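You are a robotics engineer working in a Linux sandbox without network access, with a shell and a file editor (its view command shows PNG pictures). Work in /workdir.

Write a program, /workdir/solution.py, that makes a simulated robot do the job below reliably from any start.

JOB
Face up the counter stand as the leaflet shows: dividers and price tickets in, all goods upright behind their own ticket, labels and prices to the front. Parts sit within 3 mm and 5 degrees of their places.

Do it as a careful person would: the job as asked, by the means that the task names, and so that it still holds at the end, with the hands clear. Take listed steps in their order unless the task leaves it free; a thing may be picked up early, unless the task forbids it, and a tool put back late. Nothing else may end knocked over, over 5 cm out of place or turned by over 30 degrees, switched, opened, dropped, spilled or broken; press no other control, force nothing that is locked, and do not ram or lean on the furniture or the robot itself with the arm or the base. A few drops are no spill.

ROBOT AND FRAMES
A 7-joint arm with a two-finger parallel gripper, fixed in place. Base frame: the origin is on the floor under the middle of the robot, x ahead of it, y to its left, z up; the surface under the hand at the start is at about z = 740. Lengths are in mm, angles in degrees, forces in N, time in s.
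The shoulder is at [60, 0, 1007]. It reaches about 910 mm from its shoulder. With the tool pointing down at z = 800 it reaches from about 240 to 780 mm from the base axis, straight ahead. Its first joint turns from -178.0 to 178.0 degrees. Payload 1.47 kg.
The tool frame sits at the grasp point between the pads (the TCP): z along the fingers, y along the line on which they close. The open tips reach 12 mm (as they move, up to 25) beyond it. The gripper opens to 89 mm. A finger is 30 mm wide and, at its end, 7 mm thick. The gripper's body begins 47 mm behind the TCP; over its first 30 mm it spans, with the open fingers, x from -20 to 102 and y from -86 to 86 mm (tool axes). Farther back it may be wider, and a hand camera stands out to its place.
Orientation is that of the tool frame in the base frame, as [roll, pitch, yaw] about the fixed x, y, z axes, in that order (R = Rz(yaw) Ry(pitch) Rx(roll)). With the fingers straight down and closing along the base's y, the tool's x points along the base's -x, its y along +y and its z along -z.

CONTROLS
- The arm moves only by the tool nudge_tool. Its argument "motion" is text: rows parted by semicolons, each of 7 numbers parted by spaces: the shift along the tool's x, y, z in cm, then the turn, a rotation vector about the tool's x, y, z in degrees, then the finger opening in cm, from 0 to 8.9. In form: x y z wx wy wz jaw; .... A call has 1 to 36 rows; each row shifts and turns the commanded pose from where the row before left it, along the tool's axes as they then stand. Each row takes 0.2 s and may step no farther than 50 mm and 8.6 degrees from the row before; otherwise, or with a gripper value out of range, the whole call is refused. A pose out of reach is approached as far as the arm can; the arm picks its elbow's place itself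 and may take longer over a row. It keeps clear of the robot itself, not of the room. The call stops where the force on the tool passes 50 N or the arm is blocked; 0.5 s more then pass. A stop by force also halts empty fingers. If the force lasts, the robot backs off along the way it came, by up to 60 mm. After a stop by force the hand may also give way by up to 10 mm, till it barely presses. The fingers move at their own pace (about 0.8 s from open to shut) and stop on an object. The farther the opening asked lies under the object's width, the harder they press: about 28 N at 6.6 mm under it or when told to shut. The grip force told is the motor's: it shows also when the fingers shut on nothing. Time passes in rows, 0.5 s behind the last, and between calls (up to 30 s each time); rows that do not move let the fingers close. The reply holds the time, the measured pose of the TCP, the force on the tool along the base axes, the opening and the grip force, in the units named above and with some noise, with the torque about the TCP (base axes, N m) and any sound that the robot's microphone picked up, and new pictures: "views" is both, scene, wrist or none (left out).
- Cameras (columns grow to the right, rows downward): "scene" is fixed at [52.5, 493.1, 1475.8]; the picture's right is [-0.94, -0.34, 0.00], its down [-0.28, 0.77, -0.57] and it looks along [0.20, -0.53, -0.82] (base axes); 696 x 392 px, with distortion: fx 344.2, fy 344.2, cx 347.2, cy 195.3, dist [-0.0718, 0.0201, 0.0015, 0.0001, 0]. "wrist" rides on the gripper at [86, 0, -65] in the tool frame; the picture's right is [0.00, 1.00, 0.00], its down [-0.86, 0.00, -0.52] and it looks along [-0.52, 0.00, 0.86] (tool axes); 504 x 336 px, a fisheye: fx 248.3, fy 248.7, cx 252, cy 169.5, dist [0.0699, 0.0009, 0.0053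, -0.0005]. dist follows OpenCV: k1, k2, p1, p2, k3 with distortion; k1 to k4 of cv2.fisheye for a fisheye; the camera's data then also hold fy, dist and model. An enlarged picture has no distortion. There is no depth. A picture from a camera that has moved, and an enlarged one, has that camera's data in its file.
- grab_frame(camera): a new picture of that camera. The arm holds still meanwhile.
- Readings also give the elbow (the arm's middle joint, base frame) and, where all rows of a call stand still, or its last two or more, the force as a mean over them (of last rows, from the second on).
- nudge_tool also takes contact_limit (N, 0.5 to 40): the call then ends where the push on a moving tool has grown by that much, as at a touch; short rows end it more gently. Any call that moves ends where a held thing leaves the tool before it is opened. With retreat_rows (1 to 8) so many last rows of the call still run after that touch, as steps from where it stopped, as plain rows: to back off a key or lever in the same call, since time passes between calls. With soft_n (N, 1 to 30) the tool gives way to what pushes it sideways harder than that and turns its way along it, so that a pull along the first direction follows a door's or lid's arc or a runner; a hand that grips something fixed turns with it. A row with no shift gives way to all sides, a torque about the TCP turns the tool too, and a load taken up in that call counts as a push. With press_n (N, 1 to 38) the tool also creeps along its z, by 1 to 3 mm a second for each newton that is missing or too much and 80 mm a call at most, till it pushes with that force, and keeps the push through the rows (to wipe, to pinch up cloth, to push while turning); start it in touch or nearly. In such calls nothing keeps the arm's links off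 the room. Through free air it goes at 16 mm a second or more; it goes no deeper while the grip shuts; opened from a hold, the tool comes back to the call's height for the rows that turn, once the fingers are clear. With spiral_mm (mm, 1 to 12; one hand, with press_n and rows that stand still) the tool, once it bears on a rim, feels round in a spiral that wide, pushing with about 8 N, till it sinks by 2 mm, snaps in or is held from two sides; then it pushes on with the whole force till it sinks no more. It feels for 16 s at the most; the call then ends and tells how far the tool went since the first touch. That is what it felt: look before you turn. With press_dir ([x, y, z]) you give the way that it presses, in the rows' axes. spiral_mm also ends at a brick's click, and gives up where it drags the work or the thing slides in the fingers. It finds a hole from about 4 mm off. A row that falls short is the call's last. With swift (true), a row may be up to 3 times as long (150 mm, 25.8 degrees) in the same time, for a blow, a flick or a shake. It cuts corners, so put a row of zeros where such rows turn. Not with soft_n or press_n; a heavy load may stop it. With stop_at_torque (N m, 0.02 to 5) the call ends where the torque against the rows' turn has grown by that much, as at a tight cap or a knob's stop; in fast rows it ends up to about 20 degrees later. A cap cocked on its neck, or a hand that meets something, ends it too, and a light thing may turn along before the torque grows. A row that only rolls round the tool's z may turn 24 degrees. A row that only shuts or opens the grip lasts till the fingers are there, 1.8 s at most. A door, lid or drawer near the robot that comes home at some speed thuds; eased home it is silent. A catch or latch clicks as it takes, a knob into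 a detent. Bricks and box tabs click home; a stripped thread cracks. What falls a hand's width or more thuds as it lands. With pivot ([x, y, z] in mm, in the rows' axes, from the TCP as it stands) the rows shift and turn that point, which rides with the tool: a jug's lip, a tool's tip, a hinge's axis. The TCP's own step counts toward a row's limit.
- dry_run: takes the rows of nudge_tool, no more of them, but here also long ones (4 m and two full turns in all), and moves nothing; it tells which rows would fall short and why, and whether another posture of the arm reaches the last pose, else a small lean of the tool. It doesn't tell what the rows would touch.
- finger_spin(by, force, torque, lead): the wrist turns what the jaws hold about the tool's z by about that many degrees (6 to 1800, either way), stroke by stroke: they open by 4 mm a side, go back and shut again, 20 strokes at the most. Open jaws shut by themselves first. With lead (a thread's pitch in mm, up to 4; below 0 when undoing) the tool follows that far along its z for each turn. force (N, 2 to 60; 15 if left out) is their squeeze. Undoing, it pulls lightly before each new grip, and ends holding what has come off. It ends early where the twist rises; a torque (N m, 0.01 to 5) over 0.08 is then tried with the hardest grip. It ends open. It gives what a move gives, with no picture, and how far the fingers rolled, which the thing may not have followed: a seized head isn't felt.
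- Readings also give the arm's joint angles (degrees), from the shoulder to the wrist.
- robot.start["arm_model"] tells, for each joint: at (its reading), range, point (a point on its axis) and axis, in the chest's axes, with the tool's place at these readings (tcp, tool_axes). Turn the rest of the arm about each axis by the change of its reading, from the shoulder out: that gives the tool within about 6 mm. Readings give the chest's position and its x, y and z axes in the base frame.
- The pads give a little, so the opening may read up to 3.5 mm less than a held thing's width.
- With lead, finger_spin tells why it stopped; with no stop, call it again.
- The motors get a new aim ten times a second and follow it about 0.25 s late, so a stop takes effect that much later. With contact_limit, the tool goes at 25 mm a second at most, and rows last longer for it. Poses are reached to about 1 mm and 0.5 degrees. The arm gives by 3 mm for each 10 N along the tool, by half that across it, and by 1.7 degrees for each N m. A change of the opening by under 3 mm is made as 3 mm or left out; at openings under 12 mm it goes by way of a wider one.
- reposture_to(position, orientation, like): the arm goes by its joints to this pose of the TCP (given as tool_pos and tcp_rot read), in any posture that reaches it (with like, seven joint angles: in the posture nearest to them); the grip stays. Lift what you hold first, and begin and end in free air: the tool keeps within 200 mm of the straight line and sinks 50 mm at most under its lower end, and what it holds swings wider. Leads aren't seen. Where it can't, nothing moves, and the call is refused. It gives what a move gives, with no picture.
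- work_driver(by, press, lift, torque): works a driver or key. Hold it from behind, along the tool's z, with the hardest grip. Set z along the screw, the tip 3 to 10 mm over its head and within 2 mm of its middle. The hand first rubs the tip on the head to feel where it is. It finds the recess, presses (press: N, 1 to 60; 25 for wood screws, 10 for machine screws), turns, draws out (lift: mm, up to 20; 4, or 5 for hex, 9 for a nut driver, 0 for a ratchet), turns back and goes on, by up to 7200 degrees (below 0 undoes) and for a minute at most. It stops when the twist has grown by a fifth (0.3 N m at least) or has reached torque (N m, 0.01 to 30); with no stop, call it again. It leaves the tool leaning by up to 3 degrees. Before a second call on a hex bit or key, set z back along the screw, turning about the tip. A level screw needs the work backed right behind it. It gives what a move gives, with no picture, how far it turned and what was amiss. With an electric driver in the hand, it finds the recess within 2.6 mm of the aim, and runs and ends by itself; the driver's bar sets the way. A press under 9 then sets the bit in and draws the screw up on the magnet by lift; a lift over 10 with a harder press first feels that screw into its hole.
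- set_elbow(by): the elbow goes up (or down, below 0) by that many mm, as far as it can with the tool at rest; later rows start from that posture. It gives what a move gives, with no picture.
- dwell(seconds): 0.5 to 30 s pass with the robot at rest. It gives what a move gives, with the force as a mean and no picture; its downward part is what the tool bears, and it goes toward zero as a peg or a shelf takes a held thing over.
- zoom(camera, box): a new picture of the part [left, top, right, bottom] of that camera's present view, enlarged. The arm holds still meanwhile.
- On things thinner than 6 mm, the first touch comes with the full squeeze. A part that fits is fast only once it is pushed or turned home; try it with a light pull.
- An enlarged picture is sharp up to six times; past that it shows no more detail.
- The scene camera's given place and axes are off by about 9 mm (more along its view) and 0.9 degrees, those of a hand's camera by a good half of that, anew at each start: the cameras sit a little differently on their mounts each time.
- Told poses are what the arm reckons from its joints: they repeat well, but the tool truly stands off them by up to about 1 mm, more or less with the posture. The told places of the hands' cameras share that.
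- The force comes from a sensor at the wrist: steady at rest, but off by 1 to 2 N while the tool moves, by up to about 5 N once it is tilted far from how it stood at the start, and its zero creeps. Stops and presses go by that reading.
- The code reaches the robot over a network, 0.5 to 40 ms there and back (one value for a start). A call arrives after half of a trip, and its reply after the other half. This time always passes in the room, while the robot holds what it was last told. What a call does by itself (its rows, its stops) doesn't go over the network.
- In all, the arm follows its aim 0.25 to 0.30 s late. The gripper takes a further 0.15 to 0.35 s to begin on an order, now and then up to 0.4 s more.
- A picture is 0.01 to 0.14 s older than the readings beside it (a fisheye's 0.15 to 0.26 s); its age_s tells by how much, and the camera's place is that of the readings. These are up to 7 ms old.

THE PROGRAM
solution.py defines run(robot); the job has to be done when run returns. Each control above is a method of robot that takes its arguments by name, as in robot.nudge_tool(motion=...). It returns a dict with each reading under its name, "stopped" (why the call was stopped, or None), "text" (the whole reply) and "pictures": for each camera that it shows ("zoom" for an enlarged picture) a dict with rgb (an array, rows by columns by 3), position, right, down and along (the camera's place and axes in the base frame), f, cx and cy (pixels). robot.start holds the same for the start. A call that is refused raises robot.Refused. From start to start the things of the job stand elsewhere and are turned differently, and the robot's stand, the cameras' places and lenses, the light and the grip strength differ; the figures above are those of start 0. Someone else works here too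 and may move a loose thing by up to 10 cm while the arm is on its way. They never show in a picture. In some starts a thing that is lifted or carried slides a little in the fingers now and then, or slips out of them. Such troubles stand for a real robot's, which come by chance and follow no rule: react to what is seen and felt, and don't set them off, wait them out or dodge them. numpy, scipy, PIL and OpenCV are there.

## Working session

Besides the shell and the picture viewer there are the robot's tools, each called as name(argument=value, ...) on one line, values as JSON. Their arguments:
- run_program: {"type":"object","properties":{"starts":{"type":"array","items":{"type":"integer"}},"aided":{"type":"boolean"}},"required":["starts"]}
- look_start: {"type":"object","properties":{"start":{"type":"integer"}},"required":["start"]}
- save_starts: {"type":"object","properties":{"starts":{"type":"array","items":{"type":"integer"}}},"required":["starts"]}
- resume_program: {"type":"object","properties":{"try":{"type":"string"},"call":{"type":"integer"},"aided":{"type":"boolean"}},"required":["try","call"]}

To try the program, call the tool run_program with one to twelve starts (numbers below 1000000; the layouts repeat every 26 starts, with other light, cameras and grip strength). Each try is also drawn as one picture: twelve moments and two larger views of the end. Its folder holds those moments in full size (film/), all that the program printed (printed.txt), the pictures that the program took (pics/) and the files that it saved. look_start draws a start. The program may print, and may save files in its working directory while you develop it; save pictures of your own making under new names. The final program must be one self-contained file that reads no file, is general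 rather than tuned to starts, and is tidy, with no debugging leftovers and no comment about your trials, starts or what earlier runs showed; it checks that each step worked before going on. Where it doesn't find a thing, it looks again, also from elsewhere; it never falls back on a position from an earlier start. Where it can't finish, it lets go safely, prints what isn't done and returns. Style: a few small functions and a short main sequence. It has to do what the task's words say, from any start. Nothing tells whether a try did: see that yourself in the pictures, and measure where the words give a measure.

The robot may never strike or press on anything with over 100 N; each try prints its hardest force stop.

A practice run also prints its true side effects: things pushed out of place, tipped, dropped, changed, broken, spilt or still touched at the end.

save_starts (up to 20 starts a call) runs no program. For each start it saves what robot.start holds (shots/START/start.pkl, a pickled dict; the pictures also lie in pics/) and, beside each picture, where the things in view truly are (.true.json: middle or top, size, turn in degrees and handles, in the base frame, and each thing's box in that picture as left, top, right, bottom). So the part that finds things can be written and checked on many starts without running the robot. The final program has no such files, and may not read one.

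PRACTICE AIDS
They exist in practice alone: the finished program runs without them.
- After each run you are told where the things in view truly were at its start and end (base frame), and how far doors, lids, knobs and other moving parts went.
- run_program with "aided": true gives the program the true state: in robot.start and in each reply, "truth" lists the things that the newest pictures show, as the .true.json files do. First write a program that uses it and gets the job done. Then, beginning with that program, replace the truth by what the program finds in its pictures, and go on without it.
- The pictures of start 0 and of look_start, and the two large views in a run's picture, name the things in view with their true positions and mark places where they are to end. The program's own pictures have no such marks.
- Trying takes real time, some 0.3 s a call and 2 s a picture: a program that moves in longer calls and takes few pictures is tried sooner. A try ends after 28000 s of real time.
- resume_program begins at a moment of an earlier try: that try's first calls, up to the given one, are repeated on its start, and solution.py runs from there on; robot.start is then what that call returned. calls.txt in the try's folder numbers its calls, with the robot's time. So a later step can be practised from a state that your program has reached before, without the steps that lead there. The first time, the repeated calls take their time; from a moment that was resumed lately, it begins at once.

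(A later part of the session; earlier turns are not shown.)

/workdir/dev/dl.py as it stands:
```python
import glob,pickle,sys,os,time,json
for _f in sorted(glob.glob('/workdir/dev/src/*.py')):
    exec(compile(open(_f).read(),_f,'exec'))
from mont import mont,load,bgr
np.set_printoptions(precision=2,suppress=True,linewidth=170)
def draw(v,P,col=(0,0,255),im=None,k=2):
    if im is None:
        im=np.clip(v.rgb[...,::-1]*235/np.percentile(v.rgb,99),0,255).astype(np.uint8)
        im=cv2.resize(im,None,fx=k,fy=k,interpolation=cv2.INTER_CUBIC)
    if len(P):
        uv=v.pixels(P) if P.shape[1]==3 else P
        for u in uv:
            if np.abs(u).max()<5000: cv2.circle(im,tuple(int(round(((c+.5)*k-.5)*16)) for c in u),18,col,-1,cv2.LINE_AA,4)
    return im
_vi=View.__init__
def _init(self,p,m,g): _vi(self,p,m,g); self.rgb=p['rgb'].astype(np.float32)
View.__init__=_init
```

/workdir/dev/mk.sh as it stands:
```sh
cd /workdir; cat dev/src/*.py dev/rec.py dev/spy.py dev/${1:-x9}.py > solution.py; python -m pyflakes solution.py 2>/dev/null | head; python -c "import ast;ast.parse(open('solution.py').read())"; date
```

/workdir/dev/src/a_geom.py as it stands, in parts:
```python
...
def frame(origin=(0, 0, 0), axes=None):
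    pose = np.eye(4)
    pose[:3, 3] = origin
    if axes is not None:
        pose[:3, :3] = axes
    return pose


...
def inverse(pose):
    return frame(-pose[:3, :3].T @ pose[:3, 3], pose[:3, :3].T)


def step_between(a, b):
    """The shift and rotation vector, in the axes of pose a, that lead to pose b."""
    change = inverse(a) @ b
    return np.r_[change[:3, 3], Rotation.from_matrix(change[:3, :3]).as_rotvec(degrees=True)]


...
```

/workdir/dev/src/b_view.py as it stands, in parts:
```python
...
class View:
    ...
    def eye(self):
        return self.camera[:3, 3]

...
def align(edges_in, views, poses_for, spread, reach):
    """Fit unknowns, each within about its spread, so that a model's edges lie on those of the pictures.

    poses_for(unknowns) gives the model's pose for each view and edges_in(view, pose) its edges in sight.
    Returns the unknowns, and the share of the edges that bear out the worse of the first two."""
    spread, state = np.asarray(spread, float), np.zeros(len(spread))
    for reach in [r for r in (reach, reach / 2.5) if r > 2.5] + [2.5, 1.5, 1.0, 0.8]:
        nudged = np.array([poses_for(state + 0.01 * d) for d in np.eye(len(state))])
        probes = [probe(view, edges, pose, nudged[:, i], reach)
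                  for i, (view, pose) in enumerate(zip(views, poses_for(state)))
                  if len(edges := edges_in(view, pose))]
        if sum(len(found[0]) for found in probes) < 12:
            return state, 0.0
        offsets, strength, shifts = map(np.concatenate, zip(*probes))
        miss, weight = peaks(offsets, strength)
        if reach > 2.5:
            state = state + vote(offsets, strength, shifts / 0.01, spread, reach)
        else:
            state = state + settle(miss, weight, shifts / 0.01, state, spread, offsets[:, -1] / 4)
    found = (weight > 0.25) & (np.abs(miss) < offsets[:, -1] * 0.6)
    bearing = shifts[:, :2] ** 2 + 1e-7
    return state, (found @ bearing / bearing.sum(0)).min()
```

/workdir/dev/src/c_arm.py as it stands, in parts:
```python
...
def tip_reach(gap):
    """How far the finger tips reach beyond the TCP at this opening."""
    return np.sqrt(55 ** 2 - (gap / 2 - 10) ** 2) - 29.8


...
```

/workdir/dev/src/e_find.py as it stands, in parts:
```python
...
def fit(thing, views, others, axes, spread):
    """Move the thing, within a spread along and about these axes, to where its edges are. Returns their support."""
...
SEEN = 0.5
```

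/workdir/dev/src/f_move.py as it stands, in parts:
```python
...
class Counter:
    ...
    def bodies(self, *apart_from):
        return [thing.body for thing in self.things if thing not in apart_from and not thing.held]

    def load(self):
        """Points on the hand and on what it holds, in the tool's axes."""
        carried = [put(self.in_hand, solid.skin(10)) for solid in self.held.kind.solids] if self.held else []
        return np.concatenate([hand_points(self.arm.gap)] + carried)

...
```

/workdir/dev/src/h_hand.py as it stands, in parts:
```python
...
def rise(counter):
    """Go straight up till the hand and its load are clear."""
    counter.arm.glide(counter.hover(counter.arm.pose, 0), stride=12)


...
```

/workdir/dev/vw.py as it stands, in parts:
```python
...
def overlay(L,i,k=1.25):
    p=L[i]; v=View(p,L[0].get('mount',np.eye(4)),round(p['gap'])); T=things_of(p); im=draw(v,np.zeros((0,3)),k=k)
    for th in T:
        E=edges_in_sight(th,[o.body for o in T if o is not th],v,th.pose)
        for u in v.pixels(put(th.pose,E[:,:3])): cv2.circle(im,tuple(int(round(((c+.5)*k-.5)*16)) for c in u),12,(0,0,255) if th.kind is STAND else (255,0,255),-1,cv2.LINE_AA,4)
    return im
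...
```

```bash
cd /workdir; cat dev/src/e_find.py dev/src/f_move.py dev/src/g_survey.py
```

```text
# ---------------------------------------------------------------- finding and measuring

class Thing:
    """A thing of the job and what is known of it."""

    def __init__(self, kind, pose):
        self.kind, self.pose = kind, pose
        self.faced = False
        self.held = False
        self.place = None
        self.views = []

    @property
    def upright(self):
        return self.pose[2, 2] > 0.8

    @property
    def middle(self):
        return put(self.pose, self.kind.middle)

    @property
    def body(self):
        return self.pose, self.kind.solids

    def corners(self, margin):
        """The corners of a box round the thing."""
        points = np.concatenate([solid.hull.points for solid in self.kind.solids])
        return put(self.pose, grid(*zip(points.min(0) - margin, points.max(0) + margin)))


def in_sight(view, points, thing, pose, others):
    """Which of these points of a thing the picture shows."""
    points = put(pose, points)
    return (view.inside(view.pixels(points), 5) & ~hidden(points, view.eye, [(pose, thing.kind.solids)], -0.3)
            & ~hidden(points, view.eye, others, 0.5)
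            & ~hidden(points, view.eye, [(view.tool, fingers(view.gap))], 0 if thing.held else 4))


def edges_in_sight(thing, others, view, pose):
    edges = thing.kind.edges(put(inverse(pose), view.eye), thing.faced)
    if isinstance(thing.kind, Plate) and thing.upright and not thing.held:
        edges = edges[edges[:, 2] > 16]
    return edges[in_sight(view, edges[:, :3], thing, pose, others)]


def faces_in_sight(thing, view, others):
    faces = thing.kind.faces
    ray = unit(put(inverse(thing.pose), view.eye) - faces[:, :3])
    facing = (ray * faces[:, 3:]).sum(1) > np.maximum(0.45 * np.linalg.norm(ray[:, :2], axis=1), 0.15)
    return faces[facing & in_sight(view, faces[:, :3], thing, thing.pose, others), :3]


def read_print(thing, view, others):
    """Turn the thing about its axis so that its labels or its price lie as in the picture, if that is clear."""
    points, turns = faces_in_sight(thing, view, others), np.array(thing.kind.turns)
    if len(turns) < 2 or len(points) < 120:
        return
    seen = sample(view.log, view.pixels(put(thing.pose, points)))
    seen -= seen.mean(0)
    misfits = []
    for angle in turns:
        painted = thing.kind.paint(put(turn(Z, -angle), points))
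        painted = painted - painted.mean(0)
        contrast = np.clip((seen * painted).sum() / ((painted ** 2).sum() + 1e-6), 0.35, 1.3)
        rest = seen - contrast * painted
        misfits.append((rest ** 2).mean() + 3 * (chroma(rest) ** 2).mean())
    misfits = np.array(misfits)
    best = turns[misfits.argmin()]
    rival = misfits[np.abs(wrap(turns - best)) > 40].min()
    if rival > (1.5 if thing.faced and abs(wrap(best)) > 40 else 1.1) * misfits.min():
        thing.pose, thing.faced = thing.pose @ turn(Z, best), True


def fit(thing, views, others, axes, spread):
    """Move the thing, within a spread along and about these axes, to where its edges are. Returns their support."""
    start = inverse(axes) @ thing.pose
    step, support = align(functools.partial(edges_in_sight, thing, others), views,
                          lambda step: [axes @ small(step) @ start] * len(views), spread, 1.3 * max(spread[:3]))
    thing.pose = axes @ small(step) @ start
    return support


def measure_resting(thing, views, others, reach):
    """Measure a thing that rests within `reach` mm of where it is thought to be. Returns the support."""
    axes = flat(*thing.middle, heading(thing.pose[:3, 0 if thing.upright else 2]))
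    rolls = 0.01 if thing.upright or not thing.faced else 6
    turns = 0.01 if isinstance(thing.kind, Good) and thing.upright and not thing.faced else min(reach + 2, 8)
    height = 0.3 if isinstance(thing.kind, Plate) else reach / 3
    return fit(thing, views, others, axes, (reach, reach, height, rolls, 0.01, turns))


def colour_map(view, kind, white, bodies):
    """For each pixel its colour and how much it stands out as the kind's; NaN on the bodies and the fingers."""
    wanted, shown = chroma(kind.colour), chroma(view.log - white)
    along = shown @ unit(wanted)
    aside = np.linalg.norm(shown - along[..., None] * unit(wanted), axis=2) / (0.3 * np.abs(along) + 0.03)
    like = np.clip(2.5 * along / np.linalg.norm(wanted) - 0.5, 0, 1) / (1 + aside ** 4) * view.standing_out
    if isinstance(kind, Plate):
        like = ndimage.maximum_filter(like, 2 * round(view.f[0] / 250) + 1)
    mask = np.pad(np.zeros(view.size[::-1] - 2, np.uint8), 1, constant_values=1)
    for pose, solids in [(view.tool, fingers(view.gap))] + bodies:
        for solid in solids:
            pixels = view.pixels(put(pose, solid.skin(20)))
            if view.inside(pixels).any():
                cv2.fillConvexPoly(mask, cv2.convexHull(np.clip(pixels, -4000, 4000).astype(np.int32)), 1)
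    return np.where(cv2.dilate(mask, None)[..., None], np.nan, np.dstack([view.log, like])).astype(np.float32)


def known_mean(values, doubt):
    """The mean over the first and last axes of the values that are known, drawn toward zero where few are."""
    return np.nansum(values, (0, -1)) / (np.isfinite(values).sum((0, -1)) + doubt * values.shape[-1])


def likeness(maps, spots, inner, outer, coloured):
    """How well the pictures show a pattern, coloured within and different without, at each spot."""
    within, differs = np.full((2, len(maps), len(spots), len(inner)), np.nan)
    for k, (view, image) in enumerate(maps):
        near = view.inside(view.pixels(spots + inner.mean(0)), -40)
        inside, outside = (sample(image, view.pixels(spots[near, None] + points)) for points in (inner, outer))
        contrast = np.minimum(np.linalg.norm((inside - outside)[..., :3], axis=2) / 0.4, 1)
        within[k, near] = inside[..., 3]
        differs[k, near] = np.where(coloured, 1 - outside[..., 3] * (1 - 0.7 * contrast), contrast)
    return known_mean(within[..., coloured], 0.4) * known_mean(differs, 0.05) ** 2


def guesses(kind, maps):
    """Poses at which the pictures show the kind's colour in the kind's shape, with a score, the best first."""
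    area = grid(np.arange(-300, 950, 4), np.arange(-900, 900, 4), [TABLE])
    area = area[np.hypot(area[:, 0] - 60, area[:, 1]) < 880]
    scores, poses = [], []
    for rest in kind.rests:
        inner, outer, coloured = kind.pattern(rest)
        inner, outer = put(rest, inner), put(rest, outer)
        key = inner[coloured].mean(0)
        shown = known_mean(np.array([sample(image, view.pixels(area + key[2] * Z))[:, 3:] for view, image in maps]), 0.4)
        order = np.argsort(-shown)[:4000]
        spots = area[order[shown[order] > 0.2]]
        for yaw in [0] if isinstance(kind, Good) and rest[2, 2] > 0.9 else range(0, 360, 4):
            turned = turn(Z, yaw) @ frame(-key * (1, 1, 0))
            scores.append(likeness(maps, spots, put(turned, inner), put(turned, outer), coloured))
            poses.append(np.tile(turned @ rest, (len(spots), 1, 1)))
            poses[-1][:, :3, 3] += spots
    scores, poses = np.concatenate(scores), np.concatenate(poses)
    marks = put_each(poses, kind.marks)
    while len(scores) and scores.max() > 0.08:
        best = scores.argmax()
        yield scores[best], poses[best]
        scores[np.linalg.norm(marks - marks[best], axis=2).max(1) < 20] = 0


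def find(kind, views, white, known, reach=8):
    """The likeliest thing of a kind that the pictures show besides the known things, and its merit."""
    alike = [thing.body for thing in known if unit(chroma(thing.kind.colour)) @ unit(chroma(kind.colour)) > 0.9]
    bodies = [thing.body for thing in known]
    maps = [(view, colour_map(view, kind, white, alike)) for view in views]
    best = (0.0, None)
    for score, pose in itertools.islice(guesses(kind, maps), 7):
        thing = Thing(kind, pose)
        merit = score ** 2 * measure_resting(thing, views, bodies, reach) * (1 if thing.upright else 0.65)
        if merit > best[0] and clearance(put(thing.pose, kind.marks)[None], bodies)[0] > 5:
            best = (merit, thing)
    return best


FOUND = 0.07
SEEN = 0.5
# ---------------------------------------------------------------- moving among the things

CLUTTER = 150.0  # Things that are no part of the job are taken to be no higher than this above the counter.


def raised(pose, height):
    return frame(height * Z) @ pose


class Counter:
    """What is known of the things on the counter, and safe moves among them."""

    def __init__(self, robot):
        self.arm = Arm(robot)
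        self.things = []
        self.stand = Thing(STAND, frame(TABLE * Z))
        self.white = np.zeros(3)
        self.in_hand = None
        self.spots = []

    @property
    def held(self):
        return next((thing for thing in self.things if thing.held), None)

    def of_kind(self, kind):
        return [thing for thing in self.things if thing.kind is kind]

    def set_stand(self, pose):
        """Take the stand, with all that is in it, to be at this pose."""
        for thing in self.things:
            if thing.place and not thing.held:
                thing.pose = pose @ inverse(self.stand.pose) @ thing.pose
        self.stand.pose = pose

    def bodies(self, *apart_from):
        return [thing.body for thing in self.things if thing not in apart_from and not thing.held]

    def load(self):
        """Points on the hand and on what it holds, in the tool's axes."""
        carried = [put(self.in_hand, solid.skin(10)) for solid in self.held.kind.solids] if self.held else []
        return np.concatenate([hand_points(self.arm.gap)] + carried)

    def room(self, tools, points, floor, *apart_from):
        """For each pose of the tool, the least distance of its points from the things and from a floor."""
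        points = put_each(np.asarray(tools), points)
        return np.minimum(clearance(points, self.bodies(*apart_from)), points[..., 2].min(1) - TABLE - floor)

    def hover(self, tool, least):
        """The pose at least so far above this one at which the hand and its load are well clear."""
        poses = [raised(tool, height) for height in np.arange(least, 260, 10)]
        room = self.room(poses, self.load(), 20)
        return poses[np.minimum(room, 15).argmax()]

    def stations(self, joints):
        """Postures above this one, and drawn in toward the robot, that have everything over the clutter."""
        kinematics = self.arm.kinematics
        pose = kinematics.forward(joints[None])[0][0]
        rise = max(0, TABLE + CLUTTER + 25 - put(pose, self.load())[:, 2].min())
        inward = -toward(heading(pose[:3, 3] - kinematics.shoulder))
        shifts = [(rise + up) * Z + back * inward for back in (0, 50, 110) for up in (0, 50, 100)]
        postures, usable = kinematics.solve([frame(shift) @ pose for shift in shifts], joints)
        return sorted(zip(np.linalg.norm(shifts, axis=1)[usable], map(tuple, postures[usable])))

    def leg_room(self, start, end, floor):
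        path = np.linspace(start, end, 3 + int(np.abs(np.subtract(end, start)) @ (4, 4, 2, 3, 2, 2, 1) / 10))
        return self.room(self.arm.kinematics.forward(path)[0], self.load()[::2], floor).min()

    def route(self, goal):
        """Postures that lead up, over everything and down to a posture."""
        start = self.arm.joints
        ends = [[(length, via) for length, via in self.stations(end)
                 if self.leg_room(end, via, 0) > min(6, self.leg_room(end, end, 0) - 2)] for end in (start, goal)]
        pairs = sorted(itertools.product(*ends), key=lambda pair: pair[0][0] + pair[1][0])
        for needed in (14, 5):
            for (_, first), (_, second) in pairs:
                if self.leg_room(first, second, CLUTTER - 14) > needed:
                    return np.array([first, second, goal])
        raise Trouble("no clear way")

    def travel(self, goal):
        """Take the tool to a pose in free air."""
        arm = self.arm
        distance, angle = apart(arm.pose, goal)
        joints, usable = arm.kinematics.solve(goal, arm.joints)
        if (distance < 120 and angle < 25 and usable[0] and strain(joints)[0] < strain(arm.joints[None])[0] + 1
                and self.leg_room(arm.joints, joints[0], 0) > min(6, self.leg_room(arm.joints, arm.joints, 0) - 2)):
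            if not arm.glide(goal):
                raise Trouble(f"a move was stopped: {arm.reading['stopped']}")
            return
        joints, usable = arm.kinematics.solve(goal)
        if not usable[0]:
            raise Trouble("a pose is out of reach")
        route = self.route(joints[0])
        for posture, following in itertools.pairwise(route):
            if min(np.abs(posture - arm.joints).max(), np.abs(posture - following).max()) > 0.5:
                arm.swing(posture)
        arm.swing(route[-1])
        arm.send([])

    def go_and_look(self, target, side, distance, lean=0, subject=None):
        """Take the camera to where it sees a point from about this side, and the subject hidden the least."""
        options = grid(range(-180, 180, 15), (-35, -20, -8, 5, 18, 30), (0, 50))
        poses = np.array([look_pose(target, side + way, tilt, distance + more) for way, tilt, more in options])
        joints, usable = self.arm.kinematics.solve(poses)
        cost = np.abs(options - (0, lean, 0)) @ (1 / 20, 1 / 15, 1 / 30) + strain(joints)
        cost[~usable | (self.room(poses, self.load()[::3], CLUTTER - 10) < 25)] = np.inf
        if not np.isfinite(cost).any():
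            raise Trouble("no place to look from")
        best = np.argsort(cost)[:min(25, np.isfinite(cost).sum())]
        if subject:
            points = put(subject.pose, subject.kind.faces[::9, :3])
            cost[best] += [6 * hidden(points, put(pose, CAMERA[:3, 3]), self.bodies(subject), 2).mean()
                           for pose in poses[best]]
        self.travel(poses[best[cost[best].argmin()]])
# ---------------------------------------------------------------- the first look round

def white_of(views):
    """The colour that white has in these pictures."""
    pixels = np.concatenate([view.log.reshape(-1, 3) for view in views])
    least = pixels.min(1)
    return chroma(np.median(pixels[least >= np.percentile(least, 98)], 0))


def sweep(counter, bearings):
    """Pictures of the counter from high up, at these bearings from the robot."""
    views = []
    for bearing in bearings:
        spot = counter.arm.kinematics.shoulder * (1, 1, 0) + 340 * toward(bearing) + (TABLE + 330) * Z
        counter.travel(hand_pose(spot, bearing, -47))
        views.append(counter.arm.snap())
    return views


def look_round(counter, middle, radius, sides, distance=340):
    """Pictures of a patch of the counter from several sides; side 0 is the one away from the robot."""
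    views = []
    for side in sides:
        counter.go_and_look(middle, heading(middle - counter.arm.kinematics.shoulder) + side, distance, 5)
        views.append(counter.arm.snap(middle + radius * toward(np.arange(0, 360, 30))))
    return views


def calibrate(counter):
    """Learn how the camera sits on the hand by looking at the stand from all round. Returns the pictures."""
    arm, stand = counter.arm, counter.stand
    views, seen = [], []
    for side, lean in ((180, -20), (75, 0), (25, 12), (-25, -20), (-75, 0)):
        counter.go_and_look(stand.middle, heading(-stand.pose[:3, 1]) + side, 290, lean)
        views.append(arm.snap(stand.corners(5)))
        alone = Thing(STAND, stand.pose)
        if fit(alone, views[-1:], [], stand.pose, (12, 12, 6, 1, 1, 3)) < SEEN:
            raise Trouble("the stand is not where it was seen")
        seen.append(alone.pose)

    def poses_for(state):
        return [view.camera @ inverse(view.camera @ small(state[6:])) @ stand.pose @ small(state[:6]) for view in views]

    def misfit(state):
        steps = [step_between(a, b) * (1, 1, 0.5, 2, 2, 2) for a, b in zip(seen, poses_for(state))]
        return np.r_[np.ravel(steps), state * (0, 0, 0.5, 9, 9, 0, 0.05, 0.05, 0.05, 0.3, 0.3, 0.3)]

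    rough = optimize.least_squares(misfit, np.zeros(12), loss="soft_l1").x
    fine, support = align(functools.partial(edges_in_sight, stand, []), views,
                          lambda state: poses_for(rough + state), (5, 5, 1, 0.1, 0.1, 1, 5, 5, 5, 1, 1, 1), 2)
    if support < 0.75:
        raise Trouble("the pictures of the stand do not agree")
    stand.pose = stand.pose @ small((rough + fine)[:6])
    arm.mount = arm.mount @ small((rough + fine)[6:])
    return views


def find_stand(counter, views):
    """Set the stand where the best of these pictures shows it."""
    merit, seen = max((find(STAND, [view], counter.white, [], 18) for view in views), key=lambda pair: pair[0])
    if merit < FOUND:
        raise Trouble("the stand was not found")
    counter.set_stand(flat(*seen.pose[:2, 3], counter.stand.pose[2, 3], heading(seen.pose[:3, 0])))


def add_missing(counter, kinds, views):
    """Add the things of these kinds that the job lacks, as far as the pictures show them."""
    for kind in kinds:
        for _ in range(sum(place.kind is kind for place in PLACES) - len(counter.of_kind(kind))):
            merit, thing = find(kind, views, counter.white, counter.things)
            if merit > FOUND:
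                counter.things.append(thing)


def survey(counter):
    """Find the stand, learn the camera's place, and find all that is to go in."""
    wide = sweep(counter, (-15, 18, 51, 84))
    counter.white = white_of(wide)
    find_stand(counter, wide)
    counter.things = [counter.stand]
    near = calibrate(counter)
    for view in wide + near:
        view.camera = view.told @ counter.arm.mount
    front = put(counter.stand.pose, (0, -70, 30))
    close = look_round(counter, front, 190, (-140, 140, 0))
    add_missing(counter, GOODS[::-1] + [DIVIDER], wide + close)
    add_missing(counter, TICKETS, near + close)
```

```bash
cd /workdir; cat dev/src/h_hand.py dev/rec.py dev/spy.py dev/x9.py dev/t_held.py dev/vw.py
```

```text
# ---------------------------------------------------------------- close looks

def measure(counter, thing, view, reach):
    """Measure a resting thing in a new picture, along with the last ones if it has not moved. Tells if it is there."""
    others = counter.bodies(thing) + ([counter.held.body] if counter.held else [])
    before = thing.pose
    if measure_resting(thing, [view], others, reach) < SEEN:
        thing.pose = before
        return False
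    earlier = [old for old in thing.views if old is not view and apart(before, thing.pose)[0] < 4]
    thing.views = earlier[-1:] + [view]
    if len(thing.views) > 1:
        measure_resting(thing, thing.views, others, 3)
    return True


def measure_stand(counter, view, reach=8):
    """Measure the stand in a picture. Tells whether it is there."""
    seen = Thing(STAND, counter.stand.pose)
    others = counter.bodies(counter.stand) + ([counter.held.body] if counter.held else [])
    if fit(seen, [view], others, seen.pose, (reach, reach, 0.01, 0.01, 0.01, reach / 3)) < SEEN:
        return False
    counter.set_stand(seen.pose)
    return True


def measure_held(counter, view):
    """Measure how the held thing sits in the fingers. Tells whether it is there."""
    thing, tool = counter.held, counter.arm.pose
    rolls = 3 if isinstance(thing.kind, Good) else 0.5
    pads = tool @ frame((tip_reach(view.gap) - 9) * Z)
    for slide in (1.5, 7):
        thing.pose = tool @ counter.gripped
        if fit(thing, [view], counter.bodies(), pads, (slide / 3, 1, slide, 1, slide, rolls)) > SEEN:
            counter.in_hand = inverse(tool) @ thing.pose
            if slide > 2:
                counter.gripped = counter.in_hand
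            return True
    thing.pose = tool @ counter.in_hand
    return False


def inspect(counter, thing):
    """Look closely at a thing till its place and the way that it faces are known."""
    shoulder = counter.arm.kinematics.shoulder
    first = heading(-counter.stand.pose[:3, 1]) if thing.place else heading(thing.middle - shoulder)
    if isinstance(thing.kind, Plate):
        first = heading(thing.pose[:3, 0]) + (20 if thing.kind.price else 70)
    misses = 0
    for way in (0, 150, -100, 70):
        counter.go_and_look(thing.middle, first + way, 230, 15, thing)
        view = counter.arm.snap(thing.corners(75 if thing.place else 15))
        if thing.place and not measure_stand(counter, view):
            raise Trouble("the stand is not where it was")
        if measure(counter, thing, view, 8):
            read_print(thing, view, counter.bodies(thing))
            if (thing.faced or len(thing.kind.turns) == 1) and measure(counter, thing, view, 2):
                return
        elif (misses := misses + 1) == 2:
            break
    raise Trouble(f"the {thing.kind.name} is not where it was")


# ---------------------------------------------------------------- choosing a grip

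Move = collections.namedtuple("Move", "grip width place goal")
SLACK = 12  # The fingers open so much wider than what they take or leave.


def awkwardness(counter, thing, poses, grips):
    """The cost of coming down on the thing, at each pose with its grip; infinite where that cannot be done."""
    kinematics = counter.arm.kinematics
    tools, widths = poses @ np.array([grip.pose for grip in grips]), np.array([grip.width for grip in grips])
    costs = np.where(tools[:, 2, 2] < -0.55, 0.0, np.inf)
    if np.isfinite(costs).any():
        joints, usable = kinematics.solve(tools[costs == 0])
        above, clear = kinematics.solve(raised(tools[costs == 0], 70), joints)
        costs[costs == 0] = np.where(usable & clear, np.maximum(strain(joints), strain(above)), np.inf)
    known = spatial.ConvexHull(np.concatenate([other.corners(25)[:, :2] for other in counter.things]
                                              + [[kinematics.shoulder[:2]]])).equations
    for width in set(widths[np.isfinite(costs)]):
        some, points = np.isfinite(costs) & (widths == width), hand_points(round(width + SLACK))
        room = np.min([counter.room(raised(tools[some], up), points, 5, thing) for up in (0, 20, 45)], 0)
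        points = put_each(tools[some], points[::5])
        astray = np.minimum((points[..., :2] @ known[:, :2].T + known[:, 2]).max(2), TABLE + CLUTTER - points[..., 2])
        costs[some] += np.where(room > 1.5, np.maximum(8 - room, 0) / 1.5 + np.maximum(astray.max(1), 0) / 6, np.inf)
    return costs


def plan(counter, thing, place):
    """The easiest move of a thing to its place, or else to a free spot from which it can be moved there."""
    grips = thing.kind.grips
    taking = awkwardness(counter, thing, thing.pose, grips) + [grip.cost for grip in grips]
    leaving = awkwardness(counter, thing, counter.stand.pose @ place.pose, grips)
    best = np.argmin(taking + leaving)
    if np.isfinite(taking + leaving)[best] and (thing.upright or not counter.spots):
        return Move(grips[best].pose, grips[best].width, place, None)
    free = [spot for spot in counter.spots if clearance(np.array([[spot + 30 * Z]]), counter.bodies(thing))[0] > 35]
    options = [(k, flat(*spot, yaw)) for k in np.argsort(taking)[:6] if np.isfinite(taking[k])
               for spot in free for yaw in range(0, 360, 20)] if isinstance(thing.kind, Good) else []
    if options:
        costs = awkwardness(counter, thing, np.array([goal for _, goal in options]), [grips[k] for k, _ in options])
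        costs += [taking[k] for k, _ in options]
        for index in np.argsort(costs)[:min(12, np.isfinite(costs).sum())]:
            k, goal = options[index]
            if np.isfinite(awkwardness(counter, thing, goal, grips) + leaving).any():
                return Move(grips[k].pose, grips[k].width, None, goal)
    raise Trouble(f"no grip takes the {thing.kind.name} to its place")


# ---------------------------------------------------------------- taking and leaving

def lower(arm, tool, limit):
    """Go over a pose and down to it, the last bit slowly. Returns how far above it a touch stopped the tool."""
    height = arm.pose[2, 3] - tool[2, 3]
    if height < 8 or arm.glide(raised(tool, height), raised(tool, 6), stride=5, contact_limit=limit):
        arm.glide(tool, stride=1.5, contact_limit=limit)
    return arm.pose[2, 3] - tool[2, 3] if arm.reading["stopped"] else 0.0


def rise(counter):
    """Go straight up till the hand and its load are clear."""
    counter.arm.glide(counter.hover(counter.arm.pose, 0), stride=12)


def take(counter, thing, move):
    arm = counter.arm
    arm.set_jaw(move.width + SLACK)
    counter.travel(counter.hover(thing.pose @ move.grip, 35))
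    if not measure(counter, thing, arm.snap(thing.corners(12)), 5):
        raise Trouble(f"the {thing.kind.name} has moved")
    if lower(arm, thing.pose @ move.grip, 5) > 1:
        raise Trouble(f"the fingers met something at the {thing.kind.name}")
    arm.set_jaw(0)
    if isinstance(thing.kind, Good) and thing.upright and not thing.place:
        counter.spots.append(thing.pose[:3, 3])
    off_centre = step_between(arm.pose, thing.pose @ move.grip) * (1, 0, 1, 0, 1, 0)
    counter.in_hand = counter.gripped = small(off_centre) @ inverse(move.grip)
    thing.held, thing.views = True, []
    arm.glide(raised(arm.pose, 25), stride=5)
    rise(counter)
    check_hold(counter)


def check_hold(counter, extra=()):
    """Take a picture of the held thing, and of some more points, and make sure that it is still held."""
    arm, thing = counter.arm, counter.held
    thing.pose = arm.pose @ counter.in_hand
    view = arm.snap(np.concatenate([thing.corners(8), *extra]))
    if not measure_held(counter, view) and arm.reading["finger_gap"] < 1.5:
        raise Trouble(f"the {thing.kind.name} is not in the fingers")
    return view


def leave(counter, move):
    """Set the held thing down at the move's place or goal, looking before each leg of the way in."""
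    arm, thing = counter.arm, counter.held

    def goal():
        return counter.stand.pose @ move.place.pose if move.place else move.goal

    def tool(offset):
        return goal() @ offset @ inverse(counter.in_hand)

    counter.travel(counter.hover(tool(thing.kind.way_in[0]), 0))
    for offset in thing.kind.way_in:
        view = check_hold(counter, [put(goal(), grid((-70, 70), (-70, 70), [0]))])
        if move.place and not measure_stand(counter, view, 5):
            raise Trouble("the stand is not where it was")
        short = lower(arm, tool(offset), 7)
        if short > (5 if offset is thing.kind.way_in[-1] else 0):
            raise Trouble(f"the {thing.kind.name} met something on its way in")
    arm.set_jaw(move.width + SLACK - 2)
    thing.pose, thing.held, thing.place = goal(), False, move.place
    rise(counter)


# ---------------------------------------------------------------- the job

def sits(counter, thing, place):
    distance, angle = apart(counter.stand.pose @ place.pose, thing.pose)
    return distance < 2.2 and angle < 3.5


def fill(counter, place):
    """Bring a thing of the right kind to a place and see that it sits there. Tells whether it does."""
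    goal = counter.stand.pose @ place.pose
    for _ in range(6):
        try:
            thing = min((thing for thing in counter.of_kind(place.kind) if thing.place in (None, place)),
                        key=lambda thing: np.linalg.norm(thing.middle - goal[:3, 3]) + 500 * (not thing.upright))
            inspect(counter, thing)
            if sits(counter, thing, place):
                return True
            move = plan(counter, thing, place)
            take(counter, thing, move)
            leave(counter, move)
        except Trouble as trouble:
            print(f"{place.name}: {trouble}")
            raise
    return False
import pickle, time, traceback
class Rec:
    """development wrapper: records pictures and truth"""
    def __init__(s,robot):
        s.r=robot; s.start=robot.start; s.Refused=robot.Refused; s.log=[]; s.last=robot.start; s.tag=''; s.n=0; s.truth={}; s.t0=time.time()
        s.note(robot.start)
    def note(s,r):
        if 'finger_gap' in r: s.last=r
        tr=r.get('truth')
        if tr is not None: tr=tr['things'] if isinstance(tr,dict) else tr; s.tr=tr
        for k,p in r.get('pictures',{}).items():
            p=dict(p); p.update(tag=s.tag,truth=tr,gap=s.last['finger_gap'],cam=k,call=s.n,clock=s.last['clock']); s.log.append(p)
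    def __getattr__(s,name):
        f=getattr(s.r,name)
        def call(**kw):
            r=f(**kw); s.n+=1; s.note(r); return r
        return call
    def save(s):
        import cv2
        for p in s.log:
            if 'rgb' in p: p['jpg']=cv2.imencode('.png',p.pop('rgb'))[1]
        pickle.dump(s.log,open('log.pkl','wb'))
# development only: logs what the program measures beside the truth
_LOG=open('log.txt','w'); _C=[None]; _R=[None]
np.set_printoptions(precision=1,suppress=True,linewidth=200)
def say(*a): print(f'{_R[0].last["clock"]:6.0f} #{_R[0].n:<4d} p{len(_R[0].log)-1:<4d}',*a,file=_LOG,flush=True)
def _centre(th):
    P=np.concatenate([s.hull.points for s in th.kind.solids]); return put(th.pose,(P.min(0)+P.max(0))/2)
def _vs(th):
    T=[t for t in getattr(_R[0],'tr',[]) if all(x in t['name'] for x in th.kind.name.split())]
    if not T: return ''
    t=min(T,key=lambda t:np.linalg.norm(_centre(th)-t['centre'])); yaw=t['yaw']-90*('ticket' in th.kind.name)
    d=(_centre(th)-t['centre'])@turn(Z,yaw)[:3,:3]
    return f"err {d} yaw {wrap(heading(th.pose[:3,0])-yaw):.1f} tilt {np.degrees(np.arccos(min(1,th.pose[2,2]))):.1f}/{t['tilt']}"
_sup=[]
def _wrap(name,after):
    f=globals()[name]
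    def g(*a,**k):
        if name not in ('fit',): _sup.clear()
        r=f(*a,**k); after(r,*a); return r
    globals()[name]=g
def _note(th): _R[0].log[-1].setdefault('fits',[]).append((th.kind.name,th.pose.copy(),th.held,th.faced))
def _s(): return ' '.join(f'{x:.2f}' for x in _sup)
_wrap('fit',lambda r,*a:_sup.append(r))
_wrap('measure',lambda r,c,th,*a:(say('  measure',th.kind.name,r,_s(),'faced'*th.faced,_vs(th)),_note(th)))
_wrap('measure_stand',lambda r,c,*a:(say('  stand',r,_s(),_vs(c.stand)),_note(c.stand)))
_mv=[None]
def _held(r,c,*a):
    th=c.held or _mv[1]; say('  held',r,_s(),'gap',_R[0].last['finger_gap'],'slid',step_between(np.eye(4),c.in_hand@_mv[0].grip),_vs(th)); _note(th)
_wrap('measure_held',_held)
def _plan(r,c,th,place): _mv[:]=[r,th]; say('PLAN',place.name,'direct' if r.place else 'stage','lean',round(np.degrees(np.arccos(min(1,-r.grip[2,2])))),'side',round(heading(r.grip[:3,0])))
_wrap('plan',_plan)
_wrap('lower',lambda r,arm,tool,*a:say('  lower',round(r,1),'off',(arm.pose[:3,3]-tool[:3,3])@tool[:3,:3],step_between(tool,arm.pose)[3:],'F',arm.force,(arm.reading['stopped'] or '')[:60]))
def _sits(r,c,th,place):
    if th.place: say('SITS',place.name,r,step_between(c.stand.pose@place.pose,th.pose))
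_wrap('sits',_sits)
def _fromtruth(counter,kinds,views):
    T=[]
    for p in _R[0].log:
        for t in p['truth'] or []:
            if not any(t['name']==u['name'] and np.linalg.norm(np.subtract(t['centre'],u['centre']))<10 for u in T): T.append(t)
    for kind in kinds:
        for t in T:
            if all(x in t['name'] for x in kind.name.split()):
                P=np.concatenate([s.hull.points for s in kind.solids]); R=turn(Z,t['yaw']-90*('ticket' in kind.name)) if isinstance(kind,Plate) else np.eye(4)
                if t['tilt']>45: R=turn(Z,t['yaw'])@turn(X,90)
                counter.things.append(Thing(kind,frame(np.add(t['centre'],(2,-2,0)))@R@frame(-(P.min(0)+P.max(0))/2)))
add_missing=_fromtruth
def run(robot):
    robot=Rec(robot); _R[0]=robot; c=Counter(robot)
    try:
        survey(c); robot.log[0]['mount']=c.arm.mount
        for place in PLACES: fill(c,place)
    except Exception: print(traceback.format_exc()[-600:])
    robot.save()
from vw import *
L=load(19,27); M=L[0]['mount']
p=L[16]; v=View(p,M,4); G=grip_at((0,27,63),-90,0,4,0).pose
for i in (16,17,18,19):
    p=L[i]; v=View(p,M,4); T=things_of(p); st=[t.body for t in T if t.kind is STAND]
    for sl in (1.5,4,7):
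        th=Thing(DIVIDER,v.tool@inverse(G)); th.held=True; pads=v.tool@frame(15*Z)
        sup=fit(th,[v],st,pads,(sl/3,1,sl,1,sl,.5))
        print(i,sl,round(sup,2),step_between(pads,th.pose@G@frame(15*Z)))
# python vw.py run start p1 p2 ... : pictures with the fitted edges
from dl import *
KN={k.name:k for k in [STAND,DIVIDER]+TICKETS+GOODS}
def things_of(p):
    out={}
    for name,pose,held,faced in p.get('fits',[]):
        th=Thing(KN[name],pose); th.held,th.faced=held,faced; out[name]=th
    return list(out.values())
def overlay(L,i,k=1.25):
    p=L[i]; v=View(p,L[0].get('mount',np.eye(4)),round(p['gap'])); T=things_of(p); im=draw(v,np.zeros((0,3)),k=k)
    for th in T:
        E=edges_in_sight(th,[o.body for o in T if o is not th],v,th.pose)
        for u in v.pixels(put(th.pose,E[:,:3])): cv2.circle(im,tuple(int(round(((c+.5)*k-.5)*16)) for c in u),12,(0,0,255) if th.kind is STAND else (255,0,255),-1,cv2.LINE_AA,4)
    return im
if __name__=='__main__':
    L=load(int(sys.argv[1]),sys.argv[2]); I=list(map(int,sys.argv[3:])); n=len(I)
    mont([overlay(L,i,1.25 if n<7 else 0.95) for i in I],min(n,3) if n<7 else 4,'/workdir/dev/a.png',1,I)
```

View /workdir/start0/pics/000_scene.png

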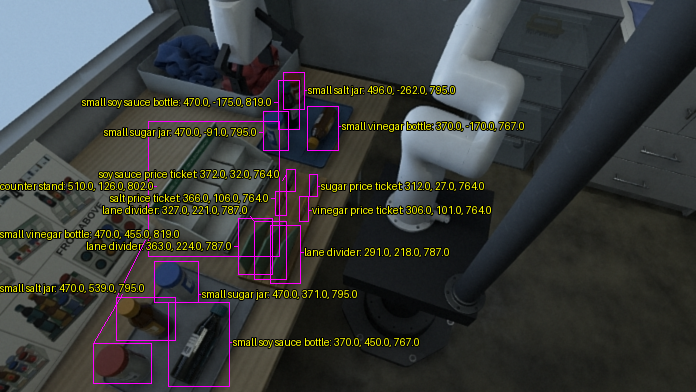

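```bash
cd /workdir; python - <<'E'
import re
p='dev/src/h_hand.py'; s=open(p).read()
old=s[s.index("    thing, tool = counter.held, counter.arm.pose\n    rolls"):s.index("def inspect")]
new='''    thing, tool = counter.held, counter.arm.pose
    pads = tool @ frame((tip_reach(view.gap) - 9) * Z)
    for spread in (2, 1, 1, 1, 4.5, 3 if isinstance(thing.kind, Good) else 0.5), (5, 1, 9, 1, 10, 0.5):
        thing.pose = tool @ counter.gripped
        if fit(thing, [view], counter.bodies(), pads, spread) > SEEN:
            counter.in_hand = inverse(tool) @ thing.pose
            if spread[0] > 2:
                counter.gripped = counter.in_hand
            return True
    thing.pose = tool @ counter.in_hand
    return False


'''
s=s.replace(old,new); open(p,'w').write(s)
p='dev/src/f_move.py'; s=open(p).read()
s=s.replace("        self.in_hand = None\n","        self.in_hand = self.gripped = None\n"); open(p,'w').write(s)
p='dev/src/e_find.py'; s=open(p).read()
s=s.replace("1.3 * max(spread[:3]))","max(1.3 * max(spread[:3]), spread[4]))"); open(p,'w').write(s)
E
sh dev/mk.sh
```

```text
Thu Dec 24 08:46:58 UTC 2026
```

run_program(starts=[27], aided=true)

```text
start 27: the program ran to its end; ended at 65 s after 48 calls; force stops 0; side effects: none; picture: runs/020_start27/film.png
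truly, at the start (base frame, mm): counter stand middle [340.0, 484.0, 802.0], turned -53.0 degrees; lane divider middle [123.0, 368.0, 787.0], turned 47.0 degrees; lane divider middle [148.0, 394.0, 787.0], turned 47.0 degrees; lane divider middle [173.0, 420.0, 787.0], turned 47.0 degrees; soy sauce price ticket middle [308.0, 284.0, 764.0], turned -43.0 degrees; small soy sauce bottle middle [14.0, 580.0, 767.0], turned 45.0 degrees; small soy sauce bottle middle [527.0, 209.0, 819.0], turned 125.0 degrees; vinegar price ticket middle [213.0, 291.0, 764.0], turned -43.0 degrees; small vinegar bottle middle [81.0, 654.0, 819.0], turned -120.0 degrees; small vinegar bottle middle [453.0, 141.0, 767.0], turned -135.0 degrees; sugar price ticket middle [267.0, 240.0, 764.0], turned -43.0 degrees; small sugar jar middle [126.0, 590.0, 795.0], turned 91.0 degrees; small sugar jar middle [467.0, 268.0, 795.0], turned 175.0 degrees; salt price ticket middle [254.0, 335.0, 764.0], turned -43.0 degrees; small salt jar middle [22.0, 713.0, 795.0], turned 85.0 degrees; small salt jar middle [586.0, 149.0, 795.0], turned -100.0 degrees
truly, at the end (base frame, mm): counter stand middle [340.0, 484.0, 802.0], turned -53.0 degrees; lane divider middle [123.0, 368.0, 787.0], turned 47.0 degrees; lane divider middle [148.0, 394.0, 787.0], turned 47.0 degrees; lane divider middle [173.0, 420.0, 787.0], turned 47.0 degrees; soy sauce price ticket middle [308.0, 284.0, 764.0], turned -43.0 degrees; small soy sauce bottle middle [14.0, 580.0, 767.0], turned 45.0 degrees; small soy sauce bottle middle [527.0, 209.0, 819.0], turned 125.0 degrees; vinegar price ticket middle [213.0, 291.0, 764.0], turned -43.0 degrees; small vinegar bottle middle [81.0, 654.0, 819.0], turned -120.0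 degrees; small vinegar bottle middle [453.0, 141.0, 767.0], turned -135.0 degrees; sugar price ticket middle [267.0, 240.0, 764.0], turned -43.0 degrees; small sugar jar middle [126.0, 590.0, 795.0], turned 91.0 degrees; small sugar jar middle [467.0, 268.0, 795.0], turned 175.0 degrees; salt price ticket middle [254.0, 335.0, 764.0], turned -43.0 degrees; small salt jar middle [22.0, 713.0, 795.0], turned 85.0 degrees; small salt jar middle [586.0, 149.0, 795.0], turned -100.0 degrees
divider 1: the divider has moved
Traceback (most recent call last):
  File "solution.py", line 1339, in run
    for place in PLACES: fill(c,place)
                         ~~~~^^^^^^^^^
  File "solution.py", line 1261, in fill
    take(counter, thing, move)
    ~~~~^^^^^^^^^^^^^^^^^^^^^^
  File "solution.py", line 1196, in take
    raise Trouble(f"the {thing.kind.name} has moved")
<run_path>.Trouble: the divider has moved
```

```bash
cd /workdir; cat runs/020_start27/log.txt; cd dev; python vw.py 20 27 13 14 15
```

```text
    55 #42   p14     measure divider True 0.81  err [-0.4 -1.4 -0. ] yaw 0.9 tilt 0.0/0
    55 #42   p14     measure divider True 0.81  err [-0.4 -1.4 -0. ] yaw 0.9 tilt 0.0/0
    55 #42   p14   PLAN divider 1 direct lean 0 side -90
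    65 #48   p15     measure divider False 0.13  err [-0.4 -1.4 -0. ] yaw 0.9 tilt 0.0/0
```

View /workdir/dev/a.png

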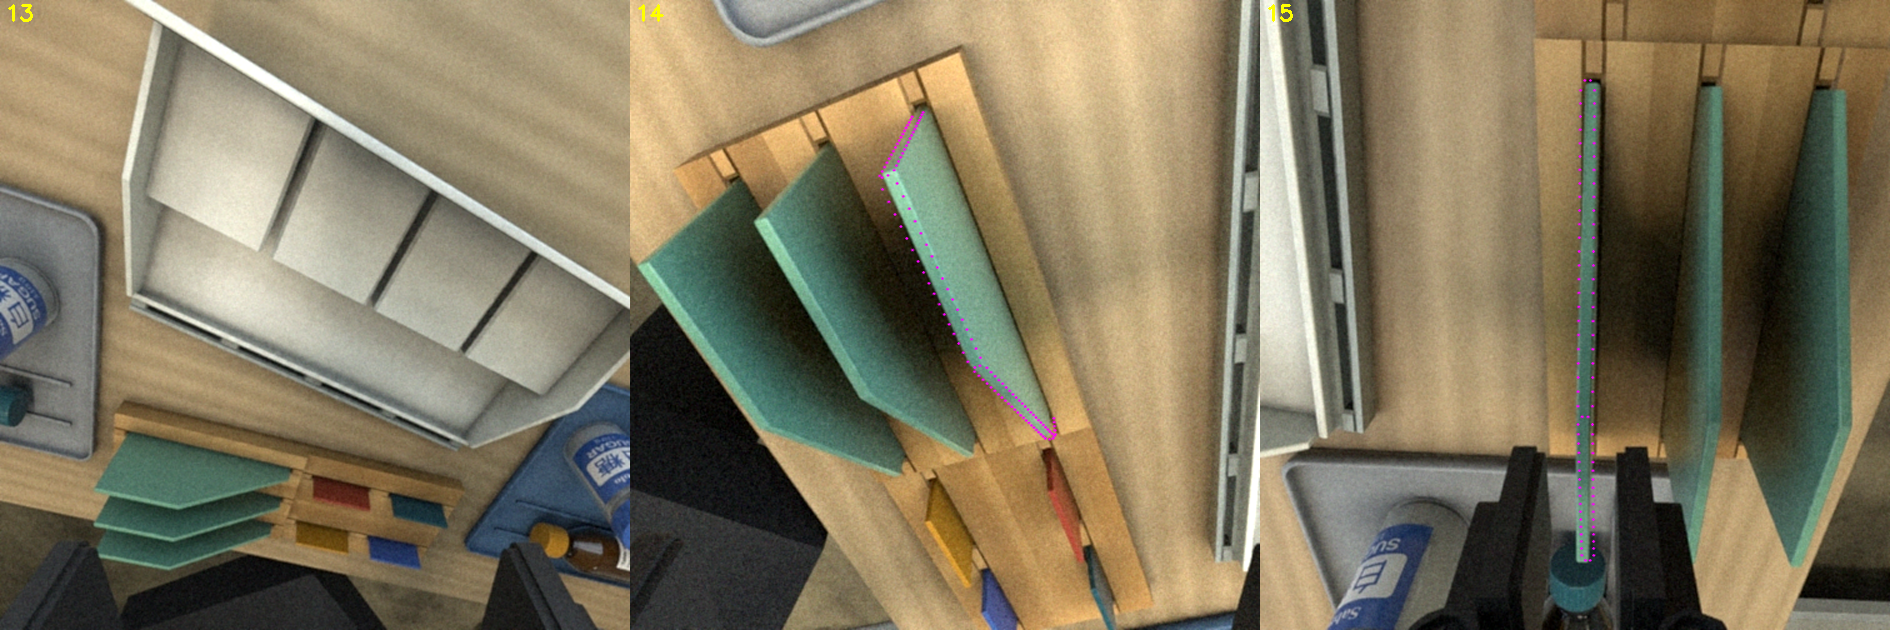

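```bash
cd /workdir/dev; cat dl.py; python - <<'E'
from vw import *
L=load(20,27)
a=overlay(L,14,2.5); b=overlay(L,15,2.5)
cv2.imwrite('a.png',np.hstack([a[150:950,400:950],b[100:900,500:800],b[460:1260,500:800]]))
print(L[0]['mount'], step_between(np.eye(4),L[0]['mount']))
E
```

```text
import glob,pickle,sys,os,time,json
for _f in sorted(glob.glob('/workdir/dev/src/*.py')):
    exec(compile(open(_f).read(),_f,'exec'))
from mont import mont,load,bgr
np.set_printoptions(precision=2,suppress=True,linewidth=170)
def draw(v,P,col=(0,0,255),im=None,k=2):
    if im is None:
        im=np.clip(v.rgb[...,::-1]*235/np.percentile(v.rgb,99),0,255).astype(np.uint8)
        im=cv2.resize(im,None,fx=k,fy=k,interpolation=cv2.INTER_CUBIC)
    if len(P):
        uv=v.pixels(P) if P.shape[1]==3 else P
        for u in uv:
            if np.abs(u).max()<5000: cv2.circle(im,tuple(int(round(((c+.5)*k-.5)*16)) for c in u),18,col,-1,cv2.LINE_AA,4)
    return im
_vi=View.__init__
def _init(self,p,m,g): _vi(self,p,m,g); self.rgb=p['rgb'].astype(np.float32)
View.__init__=_init
[[ 1.    0.   -0.    4.91]
 [-0.    1.   -0.    0.74]
 [ 0.    0.    1.    3.55]
 [ 0.    0.    0.    1.  ]] [ 4.91  0.74  3.55  0.08 -0.2  -0.16]
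```

View /workdir/dev/a.png

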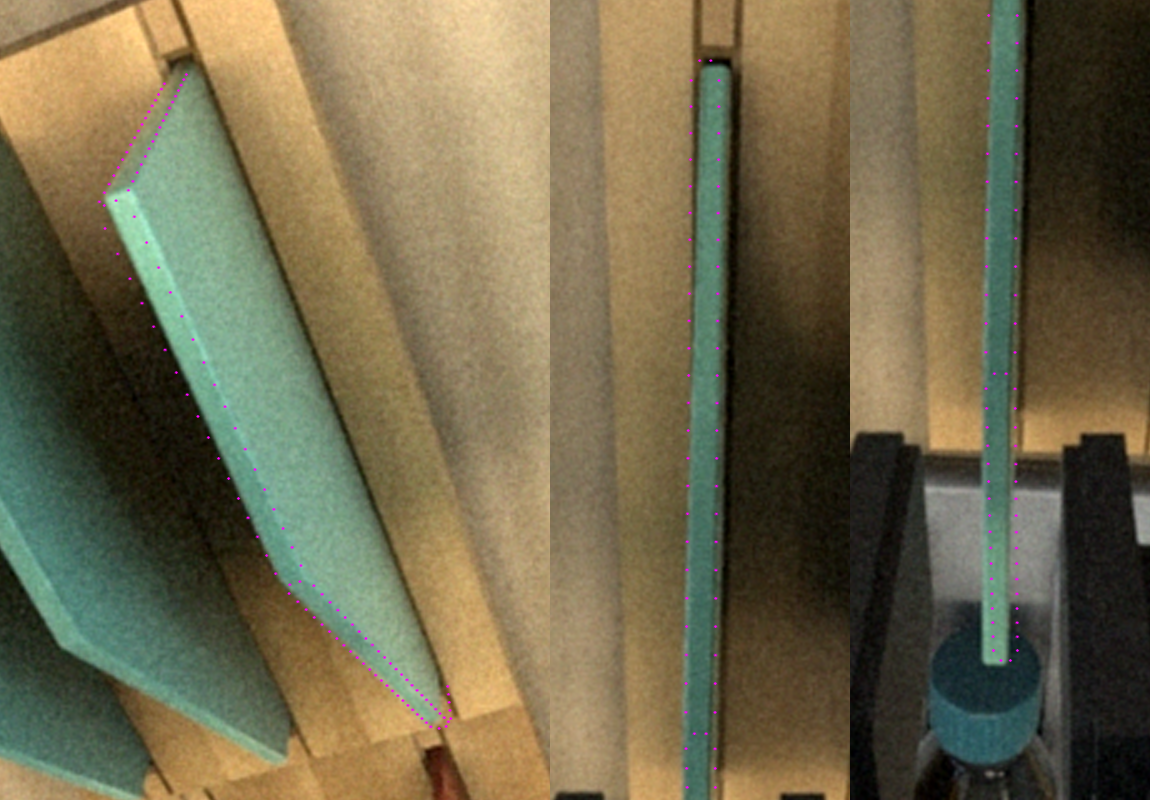

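```bash
cd /workdir; python - <<'E'
p='dev/src/b_view.py'; s=open(p).read()
s=s.replace('''    bearing = shifts[:, :2] ** 2 + 1e-7
    return state, (found @ bearing / bearing.sum(0)).min()''','''    bearing = (shifts[:, :2] / 0.01) ** 2 + 6 / len(found)
    return state, (found @ bearing / bearing.sum(0)).min()''')
open(p,'w').write(s)
p='dev/src/h_hand.py'; s=open(p).read()
s=s.replace('''            print(f"{place.name}: {trouble}")
            raise
''','''            print(f"{place.name}: {trouble}")
            if counter.held:
                raise
            rise(counter)
''')
open(p,'w').write(s)
E
sh dev/mk.sh
```

```text
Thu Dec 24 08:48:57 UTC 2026
```

run_program(starts=[27], aided=true)

```text
start 27: the program ran to its end; ended at 365 s after 235 calls; force stops 0; side effects: fu ticket soy is still touched; picture: runs/021_start27/film.png
truly, at the start (base frame, mm): counter stand middle [340.0, 484.0, 802.0], turned -53.0 degrees; lane divider middle [123.0, 368.0, 787.0], turned 47.0 degrees; lane divider middle [148.0, 394.0, 787.0], turned 47.0 degrees; lane divider middle [173.0, 420.0, 787.0], turned 47.0 degrees; soy sauce price ticket middle [308.0, 284.0, 764.0], turned -43.0 degrees; small soy sauce bottle middle [14.0, 580.0, 767.0], turned 45.0 degrees; small soy sauce bottle middle [527.0, 209.0, 819.0], turned 125.0 degrees; vinegar price ticket middle [213.0, 291.0, 764.0], turned -43.0 degrees; small vinegar bottle middle [81.0, 654.0, 819.0], turned -120.0 degrees; small vinegar bottle middle [453.0, 141.0, 767.0], turned -135.0 degrees; sugar price ticket middle [267.0, 240.0, 764.0], turned -43.0 degrees; small sugar jar middle [126.0, 590.0, 795.0], turned 91.0 degrees; small sugar jar middle [467.0, 268.0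, 795.0], turned 175.0 degrees; salt price ticket middle [254.0, 335.0, 764.0], turned -43.0 degrees; small salt jar middle [22.0, 713.0, 795.0], turned 85.0 degrees; small salt jar middle [586.0, 149.0, 795.0], turned -100.0 degrees
truly, at the end (base frame, mm): counter stand middle [340.0, 484.0, 802.0], turned -53.0 degrees; lane divider middle [345.0, 487.0, 794.0], turned -53.0 degrees; lane divider middle [305.0, 542.0, 794.0], turned -54.0 degrees; soy sauce price ticket middle [221.0, 523.0, 774.0], turned -54.0 degrees; small soy sauce bottle middle [14.0, 580.0, 767.0], turned 45.0 degrees; small soy sauce bottle middle [527.0, 209.0, 819.0], turned 125.0 degrees; vinegar price ticket middle [213.0, 291.0, 764.0], turned -43.0 degrees; small vinegar bottle middle [81.0, 654.0, 819.0], turned -120.0 degrees; small vinegar bottle middle [453.0, 141.0, 767.0], turned -135.0 degrees; small sugar jar middle [126.0, 590.0, 795.0], turned 91.0 degrees; salt price ticket middle [254.0, 334.0, 764.0], turned -43.0 degrees; small salt jar middle [22.0, 713.0, 795.0], turned 85.0 degrees; small salt jar middle [586.0, 149.0, 795.0], turned -100.0 degrees; slotted block middle [202.0, 342.0, 750.0], turned -43.0 degrees; grey goods tray middle [46.0, 619.0, 746.0], turned -45.0 degrees; leaflet middle [296.0, 906.0, 873.0], turned -45.0 degrees
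soy sauce ticket: the soy sauce ticket met something on its way in
Traceback (most recent call last):
  File "solution.py", line 1341, in run
    for place in PLACES: fill(c,place)
                         ~~~~^^^^^^^^^
  File "solution.py", line 1262, in fill
    leave(counter, move)
    ~~~~~^^^^^^^^^^^^^^^
  File "solution.py", line 1237, in leave
    raise Trouble(f"the {thing.kind.name} met something on its way in")
<run_path>.Trouble: the soy sauce ticket met something on its way in
```

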